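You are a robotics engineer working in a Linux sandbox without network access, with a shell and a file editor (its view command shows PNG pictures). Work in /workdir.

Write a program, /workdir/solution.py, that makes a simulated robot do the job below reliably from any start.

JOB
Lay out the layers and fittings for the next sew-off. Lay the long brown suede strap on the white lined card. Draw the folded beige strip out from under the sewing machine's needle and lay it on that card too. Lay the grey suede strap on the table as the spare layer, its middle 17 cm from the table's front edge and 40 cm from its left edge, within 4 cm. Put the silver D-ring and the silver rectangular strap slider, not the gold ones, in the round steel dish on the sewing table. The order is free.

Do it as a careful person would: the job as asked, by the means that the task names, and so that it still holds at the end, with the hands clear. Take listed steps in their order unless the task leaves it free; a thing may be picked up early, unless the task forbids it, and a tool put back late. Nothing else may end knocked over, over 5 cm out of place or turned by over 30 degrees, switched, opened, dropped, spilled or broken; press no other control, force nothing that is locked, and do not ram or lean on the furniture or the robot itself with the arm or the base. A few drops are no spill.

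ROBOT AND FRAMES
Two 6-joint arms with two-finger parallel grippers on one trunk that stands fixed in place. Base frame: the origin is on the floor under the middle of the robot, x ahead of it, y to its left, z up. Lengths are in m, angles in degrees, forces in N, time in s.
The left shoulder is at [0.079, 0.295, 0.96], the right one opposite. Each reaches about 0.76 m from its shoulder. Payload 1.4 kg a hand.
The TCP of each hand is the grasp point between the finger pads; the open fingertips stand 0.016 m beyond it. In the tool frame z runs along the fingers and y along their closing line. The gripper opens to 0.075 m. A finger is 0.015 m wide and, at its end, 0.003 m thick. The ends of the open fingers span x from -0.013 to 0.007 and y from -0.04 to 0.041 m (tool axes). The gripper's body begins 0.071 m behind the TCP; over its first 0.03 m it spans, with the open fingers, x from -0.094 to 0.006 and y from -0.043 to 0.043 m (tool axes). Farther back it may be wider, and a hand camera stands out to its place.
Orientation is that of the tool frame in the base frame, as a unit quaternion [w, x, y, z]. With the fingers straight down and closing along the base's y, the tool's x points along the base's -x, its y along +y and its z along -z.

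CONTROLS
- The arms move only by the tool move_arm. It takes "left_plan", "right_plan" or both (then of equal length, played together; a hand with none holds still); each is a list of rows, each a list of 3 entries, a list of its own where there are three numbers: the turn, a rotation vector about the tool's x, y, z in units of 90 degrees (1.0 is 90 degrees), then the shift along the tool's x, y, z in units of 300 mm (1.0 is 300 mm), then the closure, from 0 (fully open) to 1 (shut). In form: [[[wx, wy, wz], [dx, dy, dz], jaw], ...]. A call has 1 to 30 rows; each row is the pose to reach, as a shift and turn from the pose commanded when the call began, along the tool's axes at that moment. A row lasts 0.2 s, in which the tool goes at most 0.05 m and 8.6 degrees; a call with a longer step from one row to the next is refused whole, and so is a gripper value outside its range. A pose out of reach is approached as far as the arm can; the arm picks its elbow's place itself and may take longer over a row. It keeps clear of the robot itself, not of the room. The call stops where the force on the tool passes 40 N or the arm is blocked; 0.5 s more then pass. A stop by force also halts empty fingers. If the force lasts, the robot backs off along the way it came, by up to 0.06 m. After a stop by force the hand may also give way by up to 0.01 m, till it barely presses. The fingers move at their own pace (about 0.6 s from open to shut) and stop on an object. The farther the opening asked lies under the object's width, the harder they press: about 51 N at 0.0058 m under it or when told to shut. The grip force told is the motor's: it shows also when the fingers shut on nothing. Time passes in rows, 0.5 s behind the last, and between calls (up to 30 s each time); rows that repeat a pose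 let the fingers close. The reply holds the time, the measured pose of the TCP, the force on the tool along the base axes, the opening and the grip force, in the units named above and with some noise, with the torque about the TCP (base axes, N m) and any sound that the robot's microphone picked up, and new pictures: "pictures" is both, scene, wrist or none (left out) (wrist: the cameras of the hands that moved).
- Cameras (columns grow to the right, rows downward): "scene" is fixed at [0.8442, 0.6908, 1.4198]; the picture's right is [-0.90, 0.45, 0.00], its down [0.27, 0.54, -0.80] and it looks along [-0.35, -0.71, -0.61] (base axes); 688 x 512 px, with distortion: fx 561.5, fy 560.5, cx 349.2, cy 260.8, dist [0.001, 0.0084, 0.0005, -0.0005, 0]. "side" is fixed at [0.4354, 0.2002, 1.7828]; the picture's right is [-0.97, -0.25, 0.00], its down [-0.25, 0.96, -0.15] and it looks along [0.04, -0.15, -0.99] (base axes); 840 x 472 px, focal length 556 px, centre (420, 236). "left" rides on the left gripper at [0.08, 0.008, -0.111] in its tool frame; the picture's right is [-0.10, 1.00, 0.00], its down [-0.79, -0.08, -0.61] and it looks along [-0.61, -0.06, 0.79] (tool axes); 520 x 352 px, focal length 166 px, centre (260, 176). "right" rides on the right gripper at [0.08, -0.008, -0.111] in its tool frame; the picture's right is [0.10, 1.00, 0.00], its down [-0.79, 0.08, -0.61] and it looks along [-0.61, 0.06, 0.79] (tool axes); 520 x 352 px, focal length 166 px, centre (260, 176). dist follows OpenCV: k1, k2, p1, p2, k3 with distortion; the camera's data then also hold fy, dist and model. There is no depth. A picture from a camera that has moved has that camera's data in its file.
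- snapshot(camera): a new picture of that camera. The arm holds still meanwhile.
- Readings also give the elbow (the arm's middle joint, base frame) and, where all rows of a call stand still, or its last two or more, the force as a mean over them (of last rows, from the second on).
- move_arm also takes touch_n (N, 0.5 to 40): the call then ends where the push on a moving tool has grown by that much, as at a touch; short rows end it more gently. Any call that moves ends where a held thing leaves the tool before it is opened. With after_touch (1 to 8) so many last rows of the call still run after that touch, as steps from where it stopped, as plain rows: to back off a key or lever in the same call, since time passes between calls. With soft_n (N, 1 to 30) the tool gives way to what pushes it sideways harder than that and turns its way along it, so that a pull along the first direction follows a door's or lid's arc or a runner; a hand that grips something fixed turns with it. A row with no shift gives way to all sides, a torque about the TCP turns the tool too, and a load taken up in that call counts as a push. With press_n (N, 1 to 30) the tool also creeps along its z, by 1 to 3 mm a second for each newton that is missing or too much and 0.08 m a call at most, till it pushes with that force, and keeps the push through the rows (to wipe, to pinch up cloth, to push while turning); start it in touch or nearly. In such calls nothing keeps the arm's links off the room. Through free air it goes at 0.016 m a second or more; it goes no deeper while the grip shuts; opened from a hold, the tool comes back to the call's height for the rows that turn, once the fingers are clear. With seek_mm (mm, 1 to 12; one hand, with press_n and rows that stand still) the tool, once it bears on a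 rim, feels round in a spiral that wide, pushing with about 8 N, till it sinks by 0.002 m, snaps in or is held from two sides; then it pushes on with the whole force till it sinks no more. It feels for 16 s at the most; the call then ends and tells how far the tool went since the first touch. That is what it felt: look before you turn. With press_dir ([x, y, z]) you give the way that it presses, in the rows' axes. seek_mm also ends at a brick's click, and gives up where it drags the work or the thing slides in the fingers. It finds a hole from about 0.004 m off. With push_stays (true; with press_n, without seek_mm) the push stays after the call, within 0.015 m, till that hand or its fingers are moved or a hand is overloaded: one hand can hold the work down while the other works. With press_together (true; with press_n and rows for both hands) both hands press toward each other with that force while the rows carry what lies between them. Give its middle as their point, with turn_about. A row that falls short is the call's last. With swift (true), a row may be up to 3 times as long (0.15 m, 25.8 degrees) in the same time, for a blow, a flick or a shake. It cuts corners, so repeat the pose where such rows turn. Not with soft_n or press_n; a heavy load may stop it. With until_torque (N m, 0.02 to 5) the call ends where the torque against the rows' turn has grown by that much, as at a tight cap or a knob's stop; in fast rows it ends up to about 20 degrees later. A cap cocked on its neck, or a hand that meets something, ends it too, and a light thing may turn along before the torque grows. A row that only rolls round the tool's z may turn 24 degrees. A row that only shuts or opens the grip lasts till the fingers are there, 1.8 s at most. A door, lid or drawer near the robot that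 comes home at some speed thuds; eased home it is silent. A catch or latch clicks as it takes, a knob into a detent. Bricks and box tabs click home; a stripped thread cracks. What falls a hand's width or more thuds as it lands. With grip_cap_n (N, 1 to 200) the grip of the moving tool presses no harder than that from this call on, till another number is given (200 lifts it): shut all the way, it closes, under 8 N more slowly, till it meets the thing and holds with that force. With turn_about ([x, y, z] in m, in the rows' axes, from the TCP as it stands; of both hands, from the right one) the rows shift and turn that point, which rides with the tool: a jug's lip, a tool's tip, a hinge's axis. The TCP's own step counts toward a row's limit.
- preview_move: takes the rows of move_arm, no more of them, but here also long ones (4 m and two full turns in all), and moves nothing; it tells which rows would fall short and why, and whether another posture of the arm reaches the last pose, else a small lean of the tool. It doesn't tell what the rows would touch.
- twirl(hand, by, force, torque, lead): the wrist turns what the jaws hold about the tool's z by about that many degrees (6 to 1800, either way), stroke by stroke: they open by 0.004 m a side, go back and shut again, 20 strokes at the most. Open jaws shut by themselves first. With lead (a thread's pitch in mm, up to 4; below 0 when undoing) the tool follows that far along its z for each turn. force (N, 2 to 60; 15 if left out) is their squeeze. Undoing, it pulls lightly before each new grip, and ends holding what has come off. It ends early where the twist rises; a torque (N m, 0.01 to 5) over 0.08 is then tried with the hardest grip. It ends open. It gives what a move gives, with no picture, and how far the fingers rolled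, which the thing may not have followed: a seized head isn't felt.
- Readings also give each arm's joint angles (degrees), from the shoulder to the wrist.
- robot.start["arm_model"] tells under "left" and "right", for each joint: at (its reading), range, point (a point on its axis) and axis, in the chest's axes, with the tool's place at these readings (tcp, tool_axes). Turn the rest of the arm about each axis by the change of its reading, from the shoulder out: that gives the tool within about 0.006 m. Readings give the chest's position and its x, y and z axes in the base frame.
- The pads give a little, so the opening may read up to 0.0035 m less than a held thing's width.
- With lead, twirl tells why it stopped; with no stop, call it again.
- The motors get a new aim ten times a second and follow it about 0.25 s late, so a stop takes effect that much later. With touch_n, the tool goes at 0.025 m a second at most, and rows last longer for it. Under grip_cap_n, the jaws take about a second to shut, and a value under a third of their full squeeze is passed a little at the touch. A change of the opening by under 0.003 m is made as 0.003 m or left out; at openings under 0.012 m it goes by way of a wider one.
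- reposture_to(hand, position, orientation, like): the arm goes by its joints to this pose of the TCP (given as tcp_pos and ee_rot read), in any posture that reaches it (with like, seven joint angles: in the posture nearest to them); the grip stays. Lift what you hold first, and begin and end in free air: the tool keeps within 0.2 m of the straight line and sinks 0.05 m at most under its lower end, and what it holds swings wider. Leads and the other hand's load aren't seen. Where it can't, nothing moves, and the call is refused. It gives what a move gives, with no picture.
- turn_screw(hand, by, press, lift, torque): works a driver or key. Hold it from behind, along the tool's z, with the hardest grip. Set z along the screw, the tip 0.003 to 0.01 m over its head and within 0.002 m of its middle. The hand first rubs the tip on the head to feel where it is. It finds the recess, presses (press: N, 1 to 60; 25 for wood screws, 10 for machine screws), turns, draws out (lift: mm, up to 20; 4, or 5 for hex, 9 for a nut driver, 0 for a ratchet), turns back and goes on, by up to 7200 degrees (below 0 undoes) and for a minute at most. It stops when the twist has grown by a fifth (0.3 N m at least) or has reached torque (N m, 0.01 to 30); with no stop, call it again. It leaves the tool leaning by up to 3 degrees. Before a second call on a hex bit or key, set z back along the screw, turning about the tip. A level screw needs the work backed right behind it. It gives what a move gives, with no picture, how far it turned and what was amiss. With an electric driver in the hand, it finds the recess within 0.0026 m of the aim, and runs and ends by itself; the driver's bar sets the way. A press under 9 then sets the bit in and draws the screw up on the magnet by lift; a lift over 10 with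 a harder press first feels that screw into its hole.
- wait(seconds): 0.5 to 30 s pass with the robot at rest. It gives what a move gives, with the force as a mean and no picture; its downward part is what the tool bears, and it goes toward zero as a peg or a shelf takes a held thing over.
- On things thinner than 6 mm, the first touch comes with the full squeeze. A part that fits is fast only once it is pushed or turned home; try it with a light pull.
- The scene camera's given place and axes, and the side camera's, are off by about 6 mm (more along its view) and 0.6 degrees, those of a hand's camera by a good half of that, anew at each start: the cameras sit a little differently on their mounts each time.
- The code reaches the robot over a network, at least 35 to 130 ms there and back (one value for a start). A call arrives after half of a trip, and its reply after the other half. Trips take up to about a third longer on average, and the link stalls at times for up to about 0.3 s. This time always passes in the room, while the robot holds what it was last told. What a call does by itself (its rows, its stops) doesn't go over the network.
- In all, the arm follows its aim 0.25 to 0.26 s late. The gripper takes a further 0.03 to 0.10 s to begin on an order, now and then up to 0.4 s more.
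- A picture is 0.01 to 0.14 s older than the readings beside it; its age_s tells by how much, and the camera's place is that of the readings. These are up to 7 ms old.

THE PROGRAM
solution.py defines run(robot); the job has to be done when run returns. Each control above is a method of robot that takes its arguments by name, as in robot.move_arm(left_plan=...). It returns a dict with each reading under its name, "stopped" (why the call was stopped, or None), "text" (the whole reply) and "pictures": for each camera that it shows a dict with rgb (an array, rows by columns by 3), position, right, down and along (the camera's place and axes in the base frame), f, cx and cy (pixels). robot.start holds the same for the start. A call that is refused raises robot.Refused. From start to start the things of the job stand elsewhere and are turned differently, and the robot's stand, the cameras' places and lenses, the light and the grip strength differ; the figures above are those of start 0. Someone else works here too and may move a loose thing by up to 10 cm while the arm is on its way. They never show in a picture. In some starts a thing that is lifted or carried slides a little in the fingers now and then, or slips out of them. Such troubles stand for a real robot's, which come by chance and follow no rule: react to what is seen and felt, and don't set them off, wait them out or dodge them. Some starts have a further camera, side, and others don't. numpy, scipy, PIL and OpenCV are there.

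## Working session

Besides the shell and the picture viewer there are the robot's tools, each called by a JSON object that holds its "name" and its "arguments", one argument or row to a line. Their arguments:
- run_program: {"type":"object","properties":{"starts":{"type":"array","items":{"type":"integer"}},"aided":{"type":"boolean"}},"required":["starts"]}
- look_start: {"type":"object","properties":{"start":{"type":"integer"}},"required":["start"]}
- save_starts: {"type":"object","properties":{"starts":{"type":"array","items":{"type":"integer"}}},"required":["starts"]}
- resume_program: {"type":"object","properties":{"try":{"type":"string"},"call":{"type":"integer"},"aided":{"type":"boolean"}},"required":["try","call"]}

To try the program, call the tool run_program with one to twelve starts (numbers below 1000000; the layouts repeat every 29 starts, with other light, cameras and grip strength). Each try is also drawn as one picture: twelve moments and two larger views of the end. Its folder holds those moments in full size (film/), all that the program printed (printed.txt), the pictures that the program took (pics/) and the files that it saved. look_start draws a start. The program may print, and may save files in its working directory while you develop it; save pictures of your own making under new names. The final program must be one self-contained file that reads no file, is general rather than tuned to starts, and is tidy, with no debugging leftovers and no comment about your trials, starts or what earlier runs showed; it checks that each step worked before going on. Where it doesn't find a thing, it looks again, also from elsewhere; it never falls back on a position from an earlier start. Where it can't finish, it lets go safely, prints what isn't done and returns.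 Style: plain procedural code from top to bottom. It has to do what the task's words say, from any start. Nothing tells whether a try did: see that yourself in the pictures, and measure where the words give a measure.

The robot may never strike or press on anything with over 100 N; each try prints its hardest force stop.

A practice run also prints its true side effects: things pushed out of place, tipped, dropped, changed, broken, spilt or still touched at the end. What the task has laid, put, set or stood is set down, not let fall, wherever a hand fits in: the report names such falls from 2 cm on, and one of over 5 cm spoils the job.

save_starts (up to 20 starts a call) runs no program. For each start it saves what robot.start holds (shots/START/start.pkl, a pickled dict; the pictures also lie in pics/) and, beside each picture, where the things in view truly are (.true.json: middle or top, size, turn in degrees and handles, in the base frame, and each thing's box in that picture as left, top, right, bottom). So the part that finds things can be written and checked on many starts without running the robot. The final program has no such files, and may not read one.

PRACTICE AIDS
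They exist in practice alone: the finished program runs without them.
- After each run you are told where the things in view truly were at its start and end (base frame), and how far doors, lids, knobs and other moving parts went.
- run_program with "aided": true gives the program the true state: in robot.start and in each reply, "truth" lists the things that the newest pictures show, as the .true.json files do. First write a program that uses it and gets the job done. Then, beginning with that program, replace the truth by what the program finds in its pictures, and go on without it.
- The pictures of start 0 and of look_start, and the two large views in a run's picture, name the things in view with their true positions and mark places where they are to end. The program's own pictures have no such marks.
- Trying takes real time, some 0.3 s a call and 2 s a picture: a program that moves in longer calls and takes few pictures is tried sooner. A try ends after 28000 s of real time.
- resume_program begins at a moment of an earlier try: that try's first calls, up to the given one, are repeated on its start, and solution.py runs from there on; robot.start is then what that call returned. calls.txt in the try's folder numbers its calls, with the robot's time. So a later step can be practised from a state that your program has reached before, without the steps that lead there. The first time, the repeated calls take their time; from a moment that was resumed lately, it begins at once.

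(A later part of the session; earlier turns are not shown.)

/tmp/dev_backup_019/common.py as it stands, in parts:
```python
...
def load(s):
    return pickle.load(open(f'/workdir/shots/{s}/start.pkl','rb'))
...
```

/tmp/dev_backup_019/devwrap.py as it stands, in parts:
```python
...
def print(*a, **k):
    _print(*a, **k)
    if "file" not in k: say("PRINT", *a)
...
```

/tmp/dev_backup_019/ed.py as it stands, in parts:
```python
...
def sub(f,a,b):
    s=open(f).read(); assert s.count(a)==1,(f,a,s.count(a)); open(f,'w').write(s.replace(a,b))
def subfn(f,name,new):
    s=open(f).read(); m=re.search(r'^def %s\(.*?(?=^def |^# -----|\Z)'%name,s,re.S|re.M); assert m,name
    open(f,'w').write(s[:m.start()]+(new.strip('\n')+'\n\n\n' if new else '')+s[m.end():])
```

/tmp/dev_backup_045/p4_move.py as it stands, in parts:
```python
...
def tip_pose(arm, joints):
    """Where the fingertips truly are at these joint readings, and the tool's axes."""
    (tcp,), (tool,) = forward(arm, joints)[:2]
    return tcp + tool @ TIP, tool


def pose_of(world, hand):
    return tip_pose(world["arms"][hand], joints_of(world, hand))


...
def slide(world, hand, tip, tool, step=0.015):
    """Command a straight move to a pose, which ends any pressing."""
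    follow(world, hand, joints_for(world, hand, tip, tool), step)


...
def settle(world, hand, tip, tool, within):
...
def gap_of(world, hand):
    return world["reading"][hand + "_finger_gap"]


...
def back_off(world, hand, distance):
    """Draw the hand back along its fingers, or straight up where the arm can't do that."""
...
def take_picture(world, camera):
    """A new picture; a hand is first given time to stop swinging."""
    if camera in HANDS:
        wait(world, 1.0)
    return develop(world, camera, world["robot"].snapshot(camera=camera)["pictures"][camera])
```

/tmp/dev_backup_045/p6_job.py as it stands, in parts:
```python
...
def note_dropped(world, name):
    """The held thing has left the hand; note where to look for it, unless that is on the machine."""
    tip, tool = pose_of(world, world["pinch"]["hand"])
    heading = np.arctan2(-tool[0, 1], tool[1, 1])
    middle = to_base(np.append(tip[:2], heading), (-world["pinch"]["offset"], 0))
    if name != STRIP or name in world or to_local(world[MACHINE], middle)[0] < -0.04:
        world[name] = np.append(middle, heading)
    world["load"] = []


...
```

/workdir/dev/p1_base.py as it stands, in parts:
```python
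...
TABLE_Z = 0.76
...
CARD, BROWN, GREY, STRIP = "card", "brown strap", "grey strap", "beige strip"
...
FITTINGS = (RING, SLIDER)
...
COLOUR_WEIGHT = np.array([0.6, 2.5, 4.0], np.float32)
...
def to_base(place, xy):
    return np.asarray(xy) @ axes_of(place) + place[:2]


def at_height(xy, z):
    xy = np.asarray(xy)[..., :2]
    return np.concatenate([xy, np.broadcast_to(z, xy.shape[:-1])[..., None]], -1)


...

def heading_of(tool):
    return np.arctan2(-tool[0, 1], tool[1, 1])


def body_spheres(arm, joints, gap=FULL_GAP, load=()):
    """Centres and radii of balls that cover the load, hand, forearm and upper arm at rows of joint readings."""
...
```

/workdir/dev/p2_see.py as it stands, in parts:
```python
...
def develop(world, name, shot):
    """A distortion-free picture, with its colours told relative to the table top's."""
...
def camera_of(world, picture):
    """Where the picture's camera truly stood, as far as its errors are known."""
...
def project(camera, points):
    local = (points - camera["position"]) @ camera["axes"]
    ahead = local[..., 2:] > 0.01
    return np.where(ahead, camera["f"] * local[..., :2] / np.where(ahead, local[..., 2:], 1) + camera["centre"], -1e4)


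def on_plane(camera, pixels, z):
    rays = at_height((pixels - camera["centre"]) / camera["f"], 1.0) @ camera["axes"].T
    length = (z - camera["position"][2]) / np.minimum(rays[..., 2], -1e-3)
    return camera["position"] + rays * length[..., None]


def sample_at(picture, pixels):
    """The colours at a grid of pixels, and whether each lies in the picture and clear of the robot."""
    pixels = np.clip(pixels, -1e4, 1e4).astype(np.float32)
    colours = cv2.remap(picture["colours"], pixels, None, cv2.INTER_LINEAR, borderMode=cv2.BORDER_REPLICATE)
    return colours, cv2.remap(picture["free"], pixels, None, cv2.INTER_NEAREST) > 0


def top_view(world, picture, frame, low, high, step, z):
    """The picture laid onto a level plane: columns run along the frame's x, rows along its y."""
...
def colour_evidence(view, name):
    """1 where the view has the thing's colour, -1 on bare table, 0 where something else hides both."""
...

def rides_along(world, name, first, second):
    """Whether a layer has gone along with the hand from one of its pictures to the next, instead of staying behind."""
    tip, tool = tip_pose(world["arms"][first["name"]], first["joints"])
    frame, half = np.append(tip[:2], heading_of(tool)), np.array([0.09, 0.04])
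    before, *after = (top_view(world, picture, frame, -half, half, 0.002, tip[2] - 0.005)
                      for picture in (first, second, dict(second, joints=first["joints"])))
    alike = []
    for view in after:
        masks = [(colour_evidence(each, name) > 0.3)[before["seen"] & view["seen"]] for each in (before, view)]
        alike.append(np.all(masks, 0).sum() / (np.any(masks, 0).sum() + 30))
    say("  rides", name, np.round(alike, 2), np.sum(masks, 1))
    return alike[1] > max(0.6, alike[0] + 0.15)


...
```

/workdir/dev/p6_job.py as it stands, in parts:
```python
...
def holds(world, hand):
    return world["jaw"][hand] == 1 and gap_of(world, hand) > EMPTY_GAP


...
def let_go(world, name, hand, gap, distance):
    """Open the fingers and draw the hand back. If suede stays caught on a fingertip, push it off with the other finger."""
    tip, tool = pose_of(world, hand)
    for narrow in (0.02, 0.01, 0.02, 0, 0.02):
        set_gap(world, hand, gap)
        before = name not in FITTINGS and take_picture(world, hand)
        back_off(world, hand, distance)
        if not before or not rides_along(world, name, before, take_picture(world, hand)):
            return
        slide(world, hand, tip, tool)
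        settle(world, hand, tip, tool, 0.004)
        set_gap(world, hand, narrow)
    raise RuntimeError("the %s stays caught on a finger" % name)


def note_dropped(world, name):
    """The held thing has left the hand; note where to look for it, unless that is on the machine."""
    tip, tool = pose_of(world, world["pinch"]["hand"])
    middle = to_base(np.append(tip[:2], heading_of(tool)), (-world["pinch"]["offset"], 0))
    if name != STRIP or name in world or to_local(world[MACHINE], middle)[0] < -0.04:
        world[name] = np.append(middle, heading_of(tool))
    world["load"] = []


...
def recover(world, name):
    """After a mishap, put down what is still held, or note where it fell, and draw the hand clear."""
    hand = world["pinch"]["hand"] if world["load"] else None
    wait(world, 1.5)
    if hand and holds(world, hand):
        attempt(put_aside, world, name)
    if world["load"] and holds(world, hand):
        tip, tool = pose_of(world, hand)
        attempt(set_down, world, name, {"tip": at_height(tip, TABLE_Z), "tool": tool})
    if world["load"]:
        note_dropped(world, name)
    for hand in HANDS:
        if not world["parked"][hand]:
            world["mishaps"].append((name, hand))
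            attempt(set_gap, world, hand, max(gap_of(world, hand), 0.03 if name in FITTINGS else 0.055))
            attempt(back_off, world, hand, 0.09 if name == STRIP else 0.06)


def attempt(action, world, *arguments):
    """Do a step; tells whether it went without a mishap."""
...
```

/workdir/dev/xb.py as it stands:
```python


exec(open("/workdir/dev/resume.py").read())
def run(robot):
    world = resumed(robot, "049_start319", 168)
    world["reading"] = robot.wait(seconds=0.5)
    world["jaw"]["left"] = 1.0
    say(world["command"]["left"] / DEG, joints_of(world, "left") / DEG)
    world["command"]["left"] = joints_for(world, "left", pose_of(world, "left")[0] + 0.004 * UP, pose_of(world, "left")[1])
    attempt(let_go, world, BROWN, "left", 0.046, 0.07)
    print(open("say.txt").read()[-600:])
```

```bash
cd /workdir/dev; cat > t_ride.py <<'EOF'
import pickle,glob,sys,re,numpy as np,cv2
src=''.join(open('/workdir/dev/'+f).read() for f in ('p1_base.py','p2_see.py','p3_cal.py','p4_move.py','p5_plan.py','p6_job.py'))
def say(*a): pass
exec(src)
def pairs(d):
    L=pickle.load(open(d+'/log.pkl','rb'))
    for n,name in re.findall(r'^(\d+)   rides (\w+ \w+)',open(d+'/say.txt').read(),re.M):
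        idx=[i for i in range(int(n)) if L[i][0]=='snapshot'][-2:]
        ps=[]
        for i in idx:
            w=L[i][3]; w['reading']=[l[2] for l in L[:i] if 'left_tcp_pos' in l[2]][-1]; c=L[i][1]['camera']
            p=develop(w,c,L[i][2]['pictures'][c]); p['rgb']=np.asarray(L[i][2]['pictures'][c]['rgb']); ps.append(p)
        yield w,name,ps
if __name__=='__main__':
    rows=[]
    for r in sys.argv[1:]:
      for d in sorted(glob.glob('/workdir/runs/'+r+'*')):
        for w,name,(first,second) in pairs(d):
            tip, tool = tip_pose(w["arms"][first["name"]], first["joints"])
            frame, half = np.append(tip[:2], heading_of(tool)), np.array([0.09, 0.04])
            row=[p['rgb'][40:260,130:390] for p in (first,second)]
            for p in (first, second, dict(second, joints=first["joints"])):
                v=top_view(w,p,frame,-half,half,0.002,tip[2]-0.005)
                e=colour_evidence(v,name); im=np.stack([e*120+128]*3,-1); im[~v['seen']]=(0,0,120)
                row.append(cv2.resize(im.transpose(1,0,2)[:, ::-1].astype(np.uint8),(98,220),interpolation=cv2.INTER_NEAREST))
            rows.append(np.hstack(row))
    if len(rows)%2: rows.append(rows[0]*0)
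    cv2.imwrite('/tmp/v.png',np.vstack([np.hstack(rows[i:i+2]) for i in range(0,len(rows),2)])[...,::-1])
EOF
python3 t_ride.py 051 049_start320 049_start323
```

```text
(no output)
```

View /tmp/v.png

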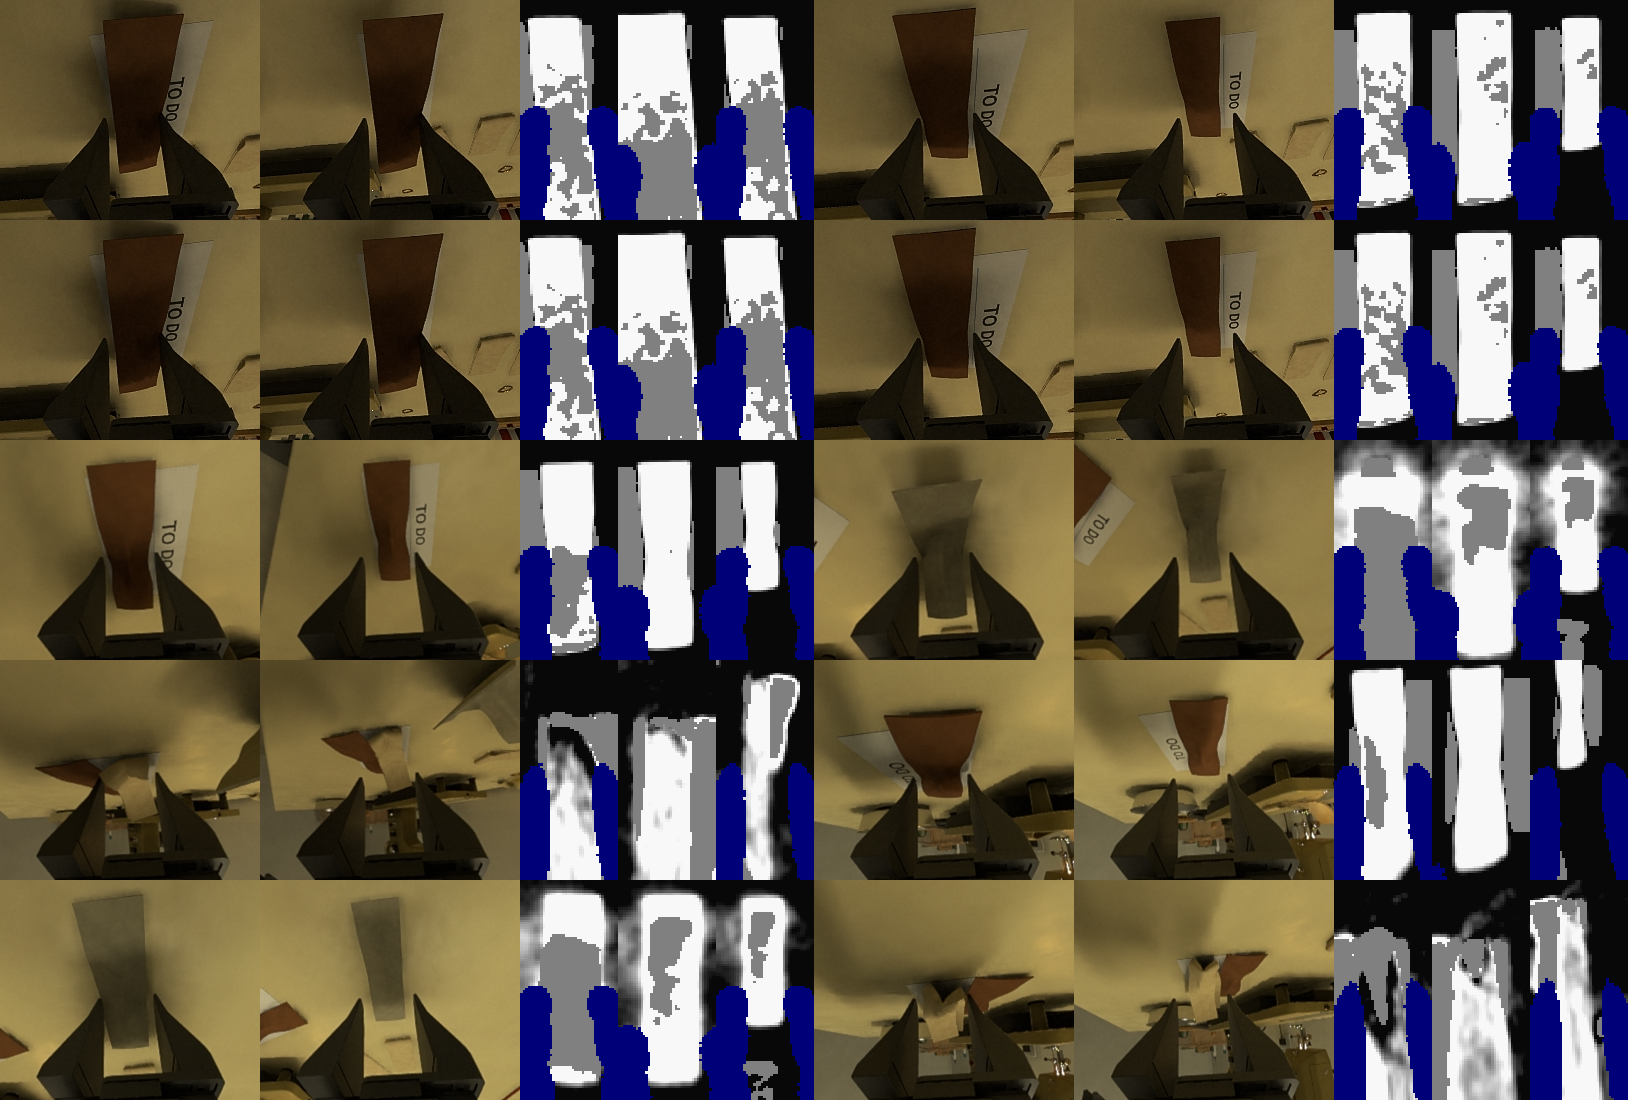

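```bash
cd /workdir/dev; python3 - <<'EOF'
from ed import *
subfn('p2_see.py','rides_along','''
def rides_along(world, first, second):
    """Whether what shows at the fingertips has gone along with the hand from one picture to the next, or stayed on the table."""
    camera, (tip, tool) = camera_of(world, first), tip_pose(world["arms"][first["name"]], first["joints"])
    grid = np.stack(np.meshgrid(np.arange(-0.06, 0.08, 0.001), np.arange(-0.035, 0.035, 0.001)), -1)
    pixels = project(camera, tip + at_height(grid, 0) @ tool.T)
    spots = on_plane(camera, pixels, TABLE_Z + 0.005)
    samples = [sample_at(first, pixels), sample_at(second, pixels), sample_at(second, project(camera_of(world, second), spots))]
    clear = np.all([free for _, free in samples], 0) & (np.linalg.norm(spots - tip, axis=-1) < 0.13)
    edges = [np.array(np.gradient(cv2.GaussianBlur(colours * COLOUR_WEIGHT, (0, 0), 2), axis=(0, 1)))[:, clear]
             for colours, _ in samples]
    before, riding, lying = (each / (np.linalg.norm(each) + 0.05) for each in edges)
    say("  rides", np.round([(before * riding).sum(), (before * lying).sum()], 2), clear.sum(), np.round([np.linalg.norm(e) for e in edges], 2))
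    return (before * riding).sum() > max(0.4, (before * lying).sum())
''')
sub('p6_job.py','rides_along(world, name, before,','rides_along(world, before,')
sub('p1_base.py','''def heading_of(tool):
    return np.arctan2(-tool[0, 1], tool[1, 1])


''','')
sub('p6_job.py','''    middle = to_base(np.append(tip[:2], heading_of(tool)), (-world["pinch"]["offset"], 0))
''','''    heading = np.arctan2(-tool[0, 1], tool[1, 1])
    middle = to_base(np.append(tip[:2], heading), (-world["pinch"]["offset"], 0))
''')
sub('p6_job.py',"np.append(middle, heading_of(tool))","np.append(middle, heading)")
EOF
cat > t_ride2.py <<'EOF'
import t_ride as T, glob, sys
for r in sys.argv[1:]:
    for d in sorted(glob.glob('/workdir/runs/'+r+'*')):
        for w,name,ps in T.pairs(d):
            T.say=lambda *a: print(d[-12:],name,*a[1:],end=' ')
            print(T.rides_along(w,*ps))
EOF
python3 t_ride2.py 051_ 049_
```

```text
051_start319 brown strap [0.91 0.3 ] 7313 [11.89 11.77  8.93] True
051_start319 brown strap [0.05 0.75] 7349 [12.38 12.98 12.38] False
051_start319 brown strap [0.91 0.3 ] 7313 [11.89 11.77  8.93] True
051_start319 brown strap [0.05 0.75] 7349 [12.38 12.98 12.38] False
049_start311 brown strap [0.22 0.9 ] 7268 [12.47 10.72 11.22] False
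049_start311 grey strap [0.12 0.47] 7375 [2.37 2.4  1.98] False
049_start311 beige strip [-0.11  0.27] 5639 [6.36 7.17 5.87] False
049_start319 brown strap [0.13 0.92] 7412 [14.28 13.07 13.83] False
049_start319 grey strap [0.09 0.53] 7324 [2.14 2.78 1.81] False
049_start319 beige strip [0.12 0.34] 5541 [7.05 6.6  5.97] False
049_start320 brown strap [0.3  0.93] 7231 [11.49 11.79 11.63] False
049_start320 grey strap [0.08 0.46] 7341 [2.08 2.35 1.83] False
049_start320 beige strip [0.01 0.68] 5800 [5.43 7.16 5.46] False
049_start321 brown strap [-0.02  0.86] 5542 [10.66  9.03  9.26] False
049_start321 grey strap [0.21 0.67] 7338 [1.9  2.16 1.59] False
049_start321 beige strip [-0.12  0.69] 5718 [5.25 6.1  5.33] False
049_start322 brown strap [0.17 0.85] 7373 [12.56 11.82 12.08] False
049_start322 grey strap [0.12 0.41] 7395 [2.33 2.25 1.83] False
049_start322 beige strip [0.06 0.65] 5888 [6.31 7.41 6.09] False
049_start323 brown strap [-0.07  0.77] 5922 [11.38 10.23 10.64] False
049_start323 grey strap [0.2  0.64] 7273 [1.83 2.17 1.53] False
049_start323 beige strip [-0.06  0.52] 5614 [5.28 5.66 5.14] False
```

```bash
cd /workdir/dev; python3 - <<'EOF'
from ed import *
sub('p2_see.py',"spots = on_plane(camera, pixels, TABLE_Z + 0.005)","spots = on_plane(camera, pixels, tip[2] - 0.005)")
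sub('p2_see.py',"> max(0.4, (before * lying).sum())","> max(0.3, (before * lying).sum() + 0.05)")
sub('p2_see.py',"from one picture to the next, or stayed on the table.","from one picture to the next, or stayed behind.")
sub('p6_job.py','''            attempt(set_gap, world, hand, max(gap_of(world, hand), 0.03 if name in FITTINGS else 0.055))
            attempt(back_off, world, hand, 0.09 if name == STRIP else 0.06)
''','''            gap = max(gap_of(world, hand), 0.03 if name in FITTINGS else 0.055)
            attempt(set_gap, world, hand, gap)
            attempt(let_go, world, name, hand, gap, 0.09 if name == STRIP else 0.06)
''')
EOF
sed -i 's/r.^(\\d+)   rides (\\w+ \\w+).,open/r"^(\\d+)   rides()",open/' t_ride.py; grep -n findall t_ride.py
cat > xc.py <<'EOF'


_let_go = let_go
def let_go(world, name, hand, gap, distance):
    if name not in FITTINGS and holds(world, hand):
        tip, tool = pose_of(world, hand)
        before = take_picture(world, hand)
        back_off(world, hand, distance)
        say("HELD", name)
        rides_along(world, before, take_picture(world, hand))
        slide(world, hand, tip, tool)
        settle(world, hand, tip, tool, 0.004)
    _let_go(world, name, hand, gap, distance)
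EOF
./build.sh xc.py
```

```text
7:    for n,name in re.findall(r"^(\d+)   rides()",open(d+'/say.txt').read(),re.M):
```

{"name": "run_program", "arguments": {
  "starts": [324,325,326,327],
  "aided": true
}}

```text
start 324: the program ran to its end; ended at 912 s after 606 calls; force stops 3, the hardest at 45 N; side effects: none; picture: runs/052_start324/film.png
truly, at the start (base frame, m): suede strap middle [0.5, 0.16, 0.761], its own corners [[0.424, 0.177, 0.763], [0.427, 0.132, 0.761], [0.576, 0.143, 0.761], [0.573, 0.188, 0.763]], 100% lying open; job card middle [0.423, -0.004, 0.76], turned -26.0 degrees; folded suede strip middle [0.752, -0.1, 0.83], its own corners [[0.807, -0.081, 0.859], [0.807, -0.119, 0.859], [0.805, -0.119, 0.861], [0.805, -0.082, 0.861]], 45% lying open; suede strap middle [0.481, 0.349, 0.761], its own corners [[0.408, 0.377, 0.763], [0.404, 0.332, 0.761], [0.553, 0.32, 0.761], [0.557, 0.365, 0.763]], 100% lying open; sewing table front top [0.46, -0.2, 0.76], turned -90.0 degrees; D-ring middle [0.363, -0.288, 0.762], turned 147.0 degrees; fittings dish middle [0.49, -0.307, 0.781], turned -156.0 degrees; strap slider middle [0.466, -0.13, 0.762], turned 25.0 degrees; zigzag slider middle [0.701, -0.2, 1.001], slid to 0.0 (shut 0.0, open 0.036); stitch length dial middle [0.702, -0.322, 0.972], turned to 200.0 degrees (shut 0.0, open 250.0); thread tension dial middle [0.71, -0.138, 0.926], turned to -0.0 degrees (shut 0.0, open 240.0); reverse button middle [0.705, -0.322, 0.917], slid to -0.0 (shut 0.0, open 0.007); drop feed knob middle [0.693, -0.305, 0.832], turned to 0.0 degrees (shut 0.0, open 90.0); power switch middle [0.705, -0.332, 0.882], slid to 0.02 (shut 0.0, open 0.02); bobbin winder latch middle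 [0.729, -0.324, 1.051], slid to 0.0 (shut 0.0, open 0.008); doubled suede offcut middle [0.673, 0.175, 0.762], its own corners [[0.729, 0.202, 0.761], [0.733, 0.158, 0.761], [0.724, 0.159, 0.762], [0.719, 0.203, 0.762]], 55% lying open
truly, at the end (base frame, m): suede strap middle [0.414, -0.015, 0.766], its own corners [[0.359, 0.04, 0.762], [0.338, 0.001, 0.761], [0.47, -0.069, 0.765], [0.49, -0.03, 0.769]], 100% lying open; job card middle [0.423, -0.004, 0.76], turned -26.0 degrees; folded suede strip middle [0.752, -0.126, 0.831], its own corners [[0.719, -0.078, 0.859], [0.755, -0.068, 0.859], [0.755, -0.069, 0.86], [0.719, -0.08, 0.86]], 45% lying open; suede strap middle [0.498, 0.163, 0.765], its own corners [[0.424, 0.187, 0.765], [0.423, 0.142, 0.764], [0.572, 0.138, 0.765], [0.574, 0.183, 0.765]], 100% lying open; sewing table front top [0.46, -0.2, 0.76], turned -90.0 degrees; D-ring middle [0.372, -0.305, 0.762], turned 142.0 degrees; fittings dish middle [0.492, -0.307, 0.781], turned -158.0 degrees; strap slider middle [0.507, -0.317, 0.776], turned 32.0 degrees; stitch length dial middle [0.702, -0.322, 0.972], turned to 200.0 degrees (shut 0.0, open 250.0); reverse button middle [0.705, -0.322, 0.917], slid to -0.0 (shut 0.0, open 0.007)
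truly, parts that move: zigzag slider slides from 0 (shut) to 36 (open) mm: 0 at the start, 0 to 0 on the way, 0 at the end; stitch length dial turns from 0 (shut) to 250 (open) degrees: 200 at the start, 200 to 200 on the way, 200 at the end; thread tension dial turns from 0 (shut) to 240 (open) degrees: -0 at the start, -0 to -0 on the way, 0 at the end; reverse button slides from 0 (shut) to 7 (open) mm: -0 at the start, -0 to -0 on the way, -0 at the end; drop feed knob turns from 0 (shut) to 90 (open) degrees: 0 at the start, 0 to 0 on the way, 0 at the end; power switch slides from 0 (shut) to 20 (open) mm: 20 at the start, 20 to 20 on the way, 20 at the end; bobbin winder latch slides from 0 (shut) to 8 (open) mm: 0 at the start, 0 to 0 on the way, 0 at the end; leather clip jaw turns from 0 (shut) to 28 (open) degrees: -0 at the start, -0 to -0 on the way, -0 at the end
Mishap: the right hand was stopped (stopped in row 1 (right hand): the force on the tool passed its limit at 42 N (the readings are from after the stop); the commanded pose is now the measured one).
Mishap: the fingers missed the D-ring.
Mishap: the fingers missed the D-ring.
Mishap: the fingers missed the D-ring.
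Mishap: the right hand was stopped (stopped in row 1 (right hand): the force on the tool passed its limit at 45 N (the readings are from after the stop); the commanded pose is now the measured one).
Mishap: the right hand was stopped (stopped in row 1 (right hand): the force on the tool passed its limit at 42 N (the readings are from after the stop); the commanded pose is now the measured one).
Mishap: the fingers missed the beige strip.
Mishap: the fingers missed the beige strip.
Mishap: the fingers missed the beige strip.
Mishap: the beige strip can't be found.
Mishap: the beige strip can't be found.
Mishap: the beige strip can't be found.
Not done: D-ring, beige strip.

start 325: the program ran to its end; ended at 384 s after 265 calls; force stops 0; side effects: none; picture: runs/052_start325/film.png
truly, at the start (base frame, m): suede strap middle [0.5, 0.21, 0.761], its own corners [[0.424, 0.227, 0.763], [0.427, 0.182, 0.761], [0.576, 0.193, 0.761], [0.573, 0.238, 0.763]], 100% lying open; job card middle [0.519, 0.113, 0.76], turned 152.0 degrees; folded suede strip middle [0.752, -0.05, 0.83], its own corners [[0.807, -0.031, 0.859], [0.807, -0.069, 0.859], [0.805, -0.069, 0.861], [0.805, -0.032, 0.861]], 45% lying open; suede strap middle [0.481, 0.399, 0.761], its own corners [[0.408, 0.427, 0.763], [0.404, 0.382, 0.761], [0.553, 0.37, 0.761], [0.557, 0.415, 0.763]], 100% lying open; sewing table front top [0.46, -0.15, 0.76], turned -90.0 degrees; D-ring middle [0.366, 0.043, 0.762], turned 4.0 degrees; fittings dish middle [0.412, -0.192, 0.781], turned 70.0 degrees; strap slider middle [0.508, 0.003, 0.762], turned -147.0 degrees; zigzag slider middle [0.701, -0.15, 1.001], slid to 0.0 (shut 0.0, open 0.036)
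truly, at the end (base frame, m): suede strap middle [0.524, 0.099, 0.767], its own corners [[0.488, 0.168, 0.762], [0.456, 0.136, 0.761], [0.56, 0.03, 0.767], [0.591, 0.06, 0.769]], 100% lying open; job card middle [0.521, 0.112, 0.76], turned 151.0 degrees; folded suede strip middle [0.541, 0.127, 0.779], its own corners [[0.604, 0.121, 0.791], [0.588, 0.088, 0.797], [0.585, 0.098, 0.822], [0.601, 0.13, 0.81]], 47% lying open; suede strap middle [0.495, 0.211, 0.764], its own corners [[0.42, 0.234, 0.762], [0.42, 0.189, 0.762], [0.569, 0.187, 0.766], [0.57, 0.232, 0.765]], 100% lying open; sewing table front top [0.46, -0.15, 0.76], turned -90.0 degrees; D-ring middle [0.429, -0.24, 0.776], turned -10.0 degrees; fittings dish middle [0.431, -0.268, 0.781], turned 74.0 degrees; strap slider middle [0.433, -0.285, 0.776], turned -151.0 degrees; stitch length dial middle [0.702, -0.272, 0.972], turned to 200.0 degrees (shut 0.0, open 250.0)
truly, parts that move: zigzag slider slides from 0 (shut) to 36 (open) mm: 0 at the start, 0 to 0 on the way, 0 at the end; stitch length dial turns from 0 (shut) to 250 (open) degrees: 200 at the start, 200 to 200 on the way, 200 at the end; leather clip jaw turns from 0 (shut) to 28 (open) degrees: -0 at the start, -0 to -0 on the way, -0 at the end; slide plate slides from 0 (shut) to 50 (open) mm: 0 at the start, 0 to 0 on the way, 0 at the end; thread tension dial turns from 0 (shut) to 240 (open) degrees: -0 at the start, -0 to -0 on the way, 0 at the end; presser foot slides from 0 (shut) to 12 (open) mm: 11.4 at the start, 11.4 to 11.7 on the way, 11.7 at the end; foot pressure knob turns from 0 (shut) to 180 (open) degrees: 90 at the start, 90 to 90 on the way, 90 at the end; presser foot lever turns from 0 (shut) to 85 (open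) degrees: 81.1 at the start, 81.1 to 83.3 on the way, 83.2 at the end
All is laid out.

start 326: the program ran to its end; ended at 379 s after 256 calls; force stops 0; side effects: none; picture: runs/052_start326/film.png
truly, at the start (base frame, m): suede strap middle [0.17, 0.467, 0.761], its own corners [[0.104, 0.425, 0.763], [0.138, 0.396, 0.761], [0.236, 0.509, 0.761], [0.201, 0.538, 0.763]], 100% lying open; job card middle [0.26, 0.304, 0.76], turned -73.0 degrees; folded suede strip middle [0.532, 0.462, 0.83], its own corners [[0.557, 0.514, 0.859], [0.584, 0.487, 0.859], [0.583, 0.485, 0.861], [0.556, 0.512, 0.861]], 45% lying open; suede strap middle [0.022, 0.587, 0.761], its own corners [[-0.049, 0.555, 0.763], [-0.02, 0.521, 0.761], [0.094, 0.618, 0.761], [0.065, 0.652, 0.763]], 100% lying open; sewing table front top [0.396, 0.184, 0.76], turned -45.0 degrees; D-ring middle [0.303, 0.142, 0.762], turned -114.0 degrees; fittings dish middle [0.468, 0.028, 0.781], turned 30.0 degrees; strap slider middle [0.398, 0.258, 0.762], turned -62.0 degrees; thread tension dial middle [0.529, 0.405, 0.926], turned to -0.0 degrees (shut 0.0, open 240.0); zigzag slider middle [0.566, 0.354, 1.001], slid to 0.0 (shut 0.0, open 0.036); foot pressure knob middle [0.535, 0.466, 1.054], turned to 90.0 degrees (shut 0.0, open 180.0); needle bar middle [0.531, 0.458, 0.884], slid to -0.0 (shut -0.024, open 0.01); presser foot middle [0.535, 0.467, 0.863], slid to 0.0114 (shut 0.0, open 0.012); slide plate middle [0.498, 0.49, 0.821], slid to 0.0 (shut 0.0, open 0.05); doubled suede offcut middle [0.346, 0.557, 0.762], its own corners [[0.344, 0.624, 0.761], [0.384, 0.612, 0.761], [0.385, 0.604, 0.762], [0.345, 0.617, 0.762]], 55% lying open; presser foot lever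 middle [0.568, 0.499, 0.933], turned to 81.1 degrees (shut 0.0, open 85.0)
truly, at the end (base frame, m): suede strap middle [0.275, 0.307, 0.768], its own corners [[0.29, 0.383, 0.761], [0.246, 0.379, 0.761], [0.262, 0.231, 0.768], [0.304, 0.236, 0.772]], 95% lying open; job card middle [0.26, 0.306, 0.76], turned -72.0 degrees; folded suede strip middle [0.241, 0.289, 0.778], its own corners [[0.267, 0.234, 0.799], [0.231, 0.228, 0.792], [0.221, 0.23, 0.804], [0.256, 0.236, 0.817]], 47% lying open; suede strap middle [0.167, 0.471, 0.767], its own corners [[0.099, 0.433, 0.762], [0.131, 0.402, 0.761], [0.235, 0.508, 0.77], [0.203, 0.539, 0.769]], 98% lying open; sewing table front top [0.396, 0.184, 0.76], turned -45.0 degrees; D-ring middle [0.45, 0.047, 0.776], turned -149.0 degrees; fittings dish middle [0.468, 0.028, 0.781], turned 31.0 degrees; strap slider middle [0.481, 0.018, 0.776], turned -30.0 degrees; foot pressure knob middle [0.535, 0.466, 1.054], turned to 90.0 degrees (shut 0.0, open 180.0); thread tension dial middle [0.529, 0.405, 0.926], turned to 0.0 degrees (shut 0.0, open 240.0); needle bar middle [0.531, 0.458, 0.884], slid to -0.0 (shut -0.024, open 0.01); doubled suede offcut middle [0.346, 0.557, 0.762], its own corners [[0.344, 0.624, 0.761], [0.384, 0.612, 0.761], [0.385, 0.604, 0.762], [0.345, 0.617, 0.762]], 55% lying open; slide plate middle [0.498, 0.49, 0.821], slid to 0.0 (shut 0.0, open 0.05); presser foot middle [0.535, 0.467, 0.863], slid to 0.0117 (shut 0.0, open 0.012); doubled suede offcut middle [0.282, 0.6, 0.762], its own corners [[0.301, 0.658, 0.761], [0.336, 0.63, 0.761], [0.329, 0.624, 0.762], [0.294, 0.652, 0.762]], 55% lying open; presser foot lever middle [0.568, 0.498, 0.934], turned to 83.2 degrees (shut 0.0, open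 85.0)
truly, parts that move: thread tension dial turns from 0 (shut) to 240 (open) degrees: -0 at the start, -0 to -0 on the way, 0 at the end; zigzag slider slides from 0 (shut) to 36 (open) mm: 0 at the start, 0 to 0 on the way, 0 at the end; foot pressure knob turns from 0 (shut) to 180 (open) degrees: 90 at the start, 90 to 90 on the way, 90 at the end; needle bar slides from -24 (shut) to 10 (open) mm: -0 at the start, -0 to -0 on the way, -0 at the end; presser foot slides from 0 (shut) to 12 (open) mm: 11.4 at the start, 11.4 to 11.7 on the way, 11.7 at the end; slide plate slides from 0 (shut) to 50 (open) mm: 0 at the start, 0 to 0 on the way, 0 at the end; presser foot lever turns from 0 (shut) to 85 (open) degrees: 81.1 at the start, 81.1 to 83.3 on the way, 83.2 at the end; presser foot thumb screw turns from 0 (shut) to 90 (open) degrees: 0 at the start, 0 to 0 on the way, 0 at the end
All is laid out.

start 327: the program ran to its end; ended at 385 s after 270 calls; force stops 0; side effects: none; picture: runs/052_start327/film.png
truly, at the start (base frame, m): suede strap middle [0.5, 0.16, 0.761], its own corners [[0.424, 0.177, 0.763], [0.427, 0.132, 0.761], [0.576, 0.143, 0.761], [0.573, 0.188, 0.763]], 100% lying open; job card middle [0.418, 0.04, 0.76], turned 133.0 degrees; folded suede strip middle [0.752, -0.1, 0.83], its own corners [[0.807, -0.081, 0.859], [0.807, -0.119, 0.859], [0.805, -0.119, 0.861], [0.805, -0.082, 0.861]], 45% lying open; suede strap middle [0.481, 0.349, 0.761], its own corners [[0.408, 0.377, 0.763], [0.404, 0.332, 0.761], [0.553, 0.32, 0.761], [0.557, 0.365, 0.763]], 100% lying open; sewing table front top [0.46, -0.2, 0.76], turned -90.0 degrees; D-ring middle [0.453, -0.147, 0.762], turned 56.0 degrees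; fittings dish middle [0.511, -0.283, 0.781], turned -12.0 degrees; strap slider middle [0.548, -0.067, 0.762], turned 87.0 degrees; zigzag slider middle [0.701, -0.2, 1.001], slid to 0.0 (shut 0.0, open 0.036); thread tension dial middle [0.71, -0.138, 0.926], turned to -0.0 degrees (shut 0.0, open 240.0); thread take-up lever middle [0.733, -0.107, 0.997], turned to 0.0 degrees (shut -25.0, open 60.0); doubled suede offcut middle [0.673, 0.175, 0.762], its own corners [[0.729, 0.202, 0.761], [0.733, 0.158, 0.761], [0.724, 0.159, 0.762], [0.719, 0.203, 0.762]], 55% lying open; stitch length dial middle [0.702, -0.322, 0.972], turned to 200.0 degrees (shut 0.0, open 250.0); doubled suede offcut middle [0.689, 0.099, 0.762], its own corners [[0.735, 0.148, 0.761], [0.754, 0.111, 0.761], [0.749, 0.105, 0.762], [0.73, 0.143, 0.762]], 55% lying open; reverse button middle [0.705, -0.322, 0.917], slid to -0.0 (shut 0.0, open 0.007); drop feed knob middle [0.693, -0.305, 0.832], turned to 0.0 degrees (shut 0.0, open 90.0)
truly, at the end (base frame, m): suede strap middle [0.407, 0.032, 0.766], its own corners [[0.374, 0.103, 0.767], [0.341, 0.073, 0.766], [0.44, -0.039, 0.761], [0.473, -0.009, 0.763]], 100% lying open; job card middle [0.417, 0.04, 0.76], turned 133.0 degrees; folded suede strip middle [0.436, 0.048, 0.772], its own corners [[0.388, 0.079, 0.802], [0.415, 0.104, 0.796], [0.416, 0.103, 0.797], [0.389, 0.077, 0.802]], 45% lying open; suede strap middle [0.498, 0.161, 0.765], its own corners [[0.423, 0.184, 0.762], [0.423, 0.139, 0.761], [0.572, 0.138, 0.769], [0.572, 0.183, 0.767]], 100% lying open; sewing table front top [0.46, -0.2, 0.76], turned -90.0 degrees; D-ring middle [0.509, -0.249, 0.776], turned 50.0 degrees; fittings dish middle [0.511, -0.283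, 0.781], turned -12.0 degrees; strap slider middle [0.51, -0.298, 0.776], turned 90.0 degrees; stitch length dial middle [0.702, -0.322, 0.972], turned to 200.0 degrees (shut 0.0, open 250.0); reverse button middle [0.705, -0.322, 0.917], slid to -0.0 (shut 0.0, open 0.007); power switch middle [0.705, -0.332, 0.882], slid to 0.02 (shut 0.0, open 0.02)
truly, parts that move: zigzag slider slides from 0 (shut) to 36 (open) mm: 0 at the start, 0 to 0 on the way, 0 at the end; thread tension dial turns from 0 (shut) to 240 (open) degrees: -0 at the start, -0 to -0 on the way, 0 at the end; thread take-up lever turns from -25 (shut) to 60 (open) degrees: 0 at the start, 0 to 0 on the way, 0 at the end; stitch length dial turns from 0 (shut) to 250 (open) degrees: 200 at the start, 200 to 200 on the way, 200 at the end; reverse button slides from 0 (shut) to 7 (open) mm: -0 at the start, -0 to -0 on the way, -0 at the end; drop feed knob turns from 0 (shut) to 90 (open) degrees: 0 at the start, 0 to 0 on the way, 0 at the end; power switch slides from 0 (shut) to 20 (open) mm: 20 at the start, 20 to 20 on the way, 20 at the end; leather clip jaw turns from 0 (shut) to 28 (open) degrees: -0 at the start, -0 to -0 on the way, -0 at the end
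All is laid out.
```

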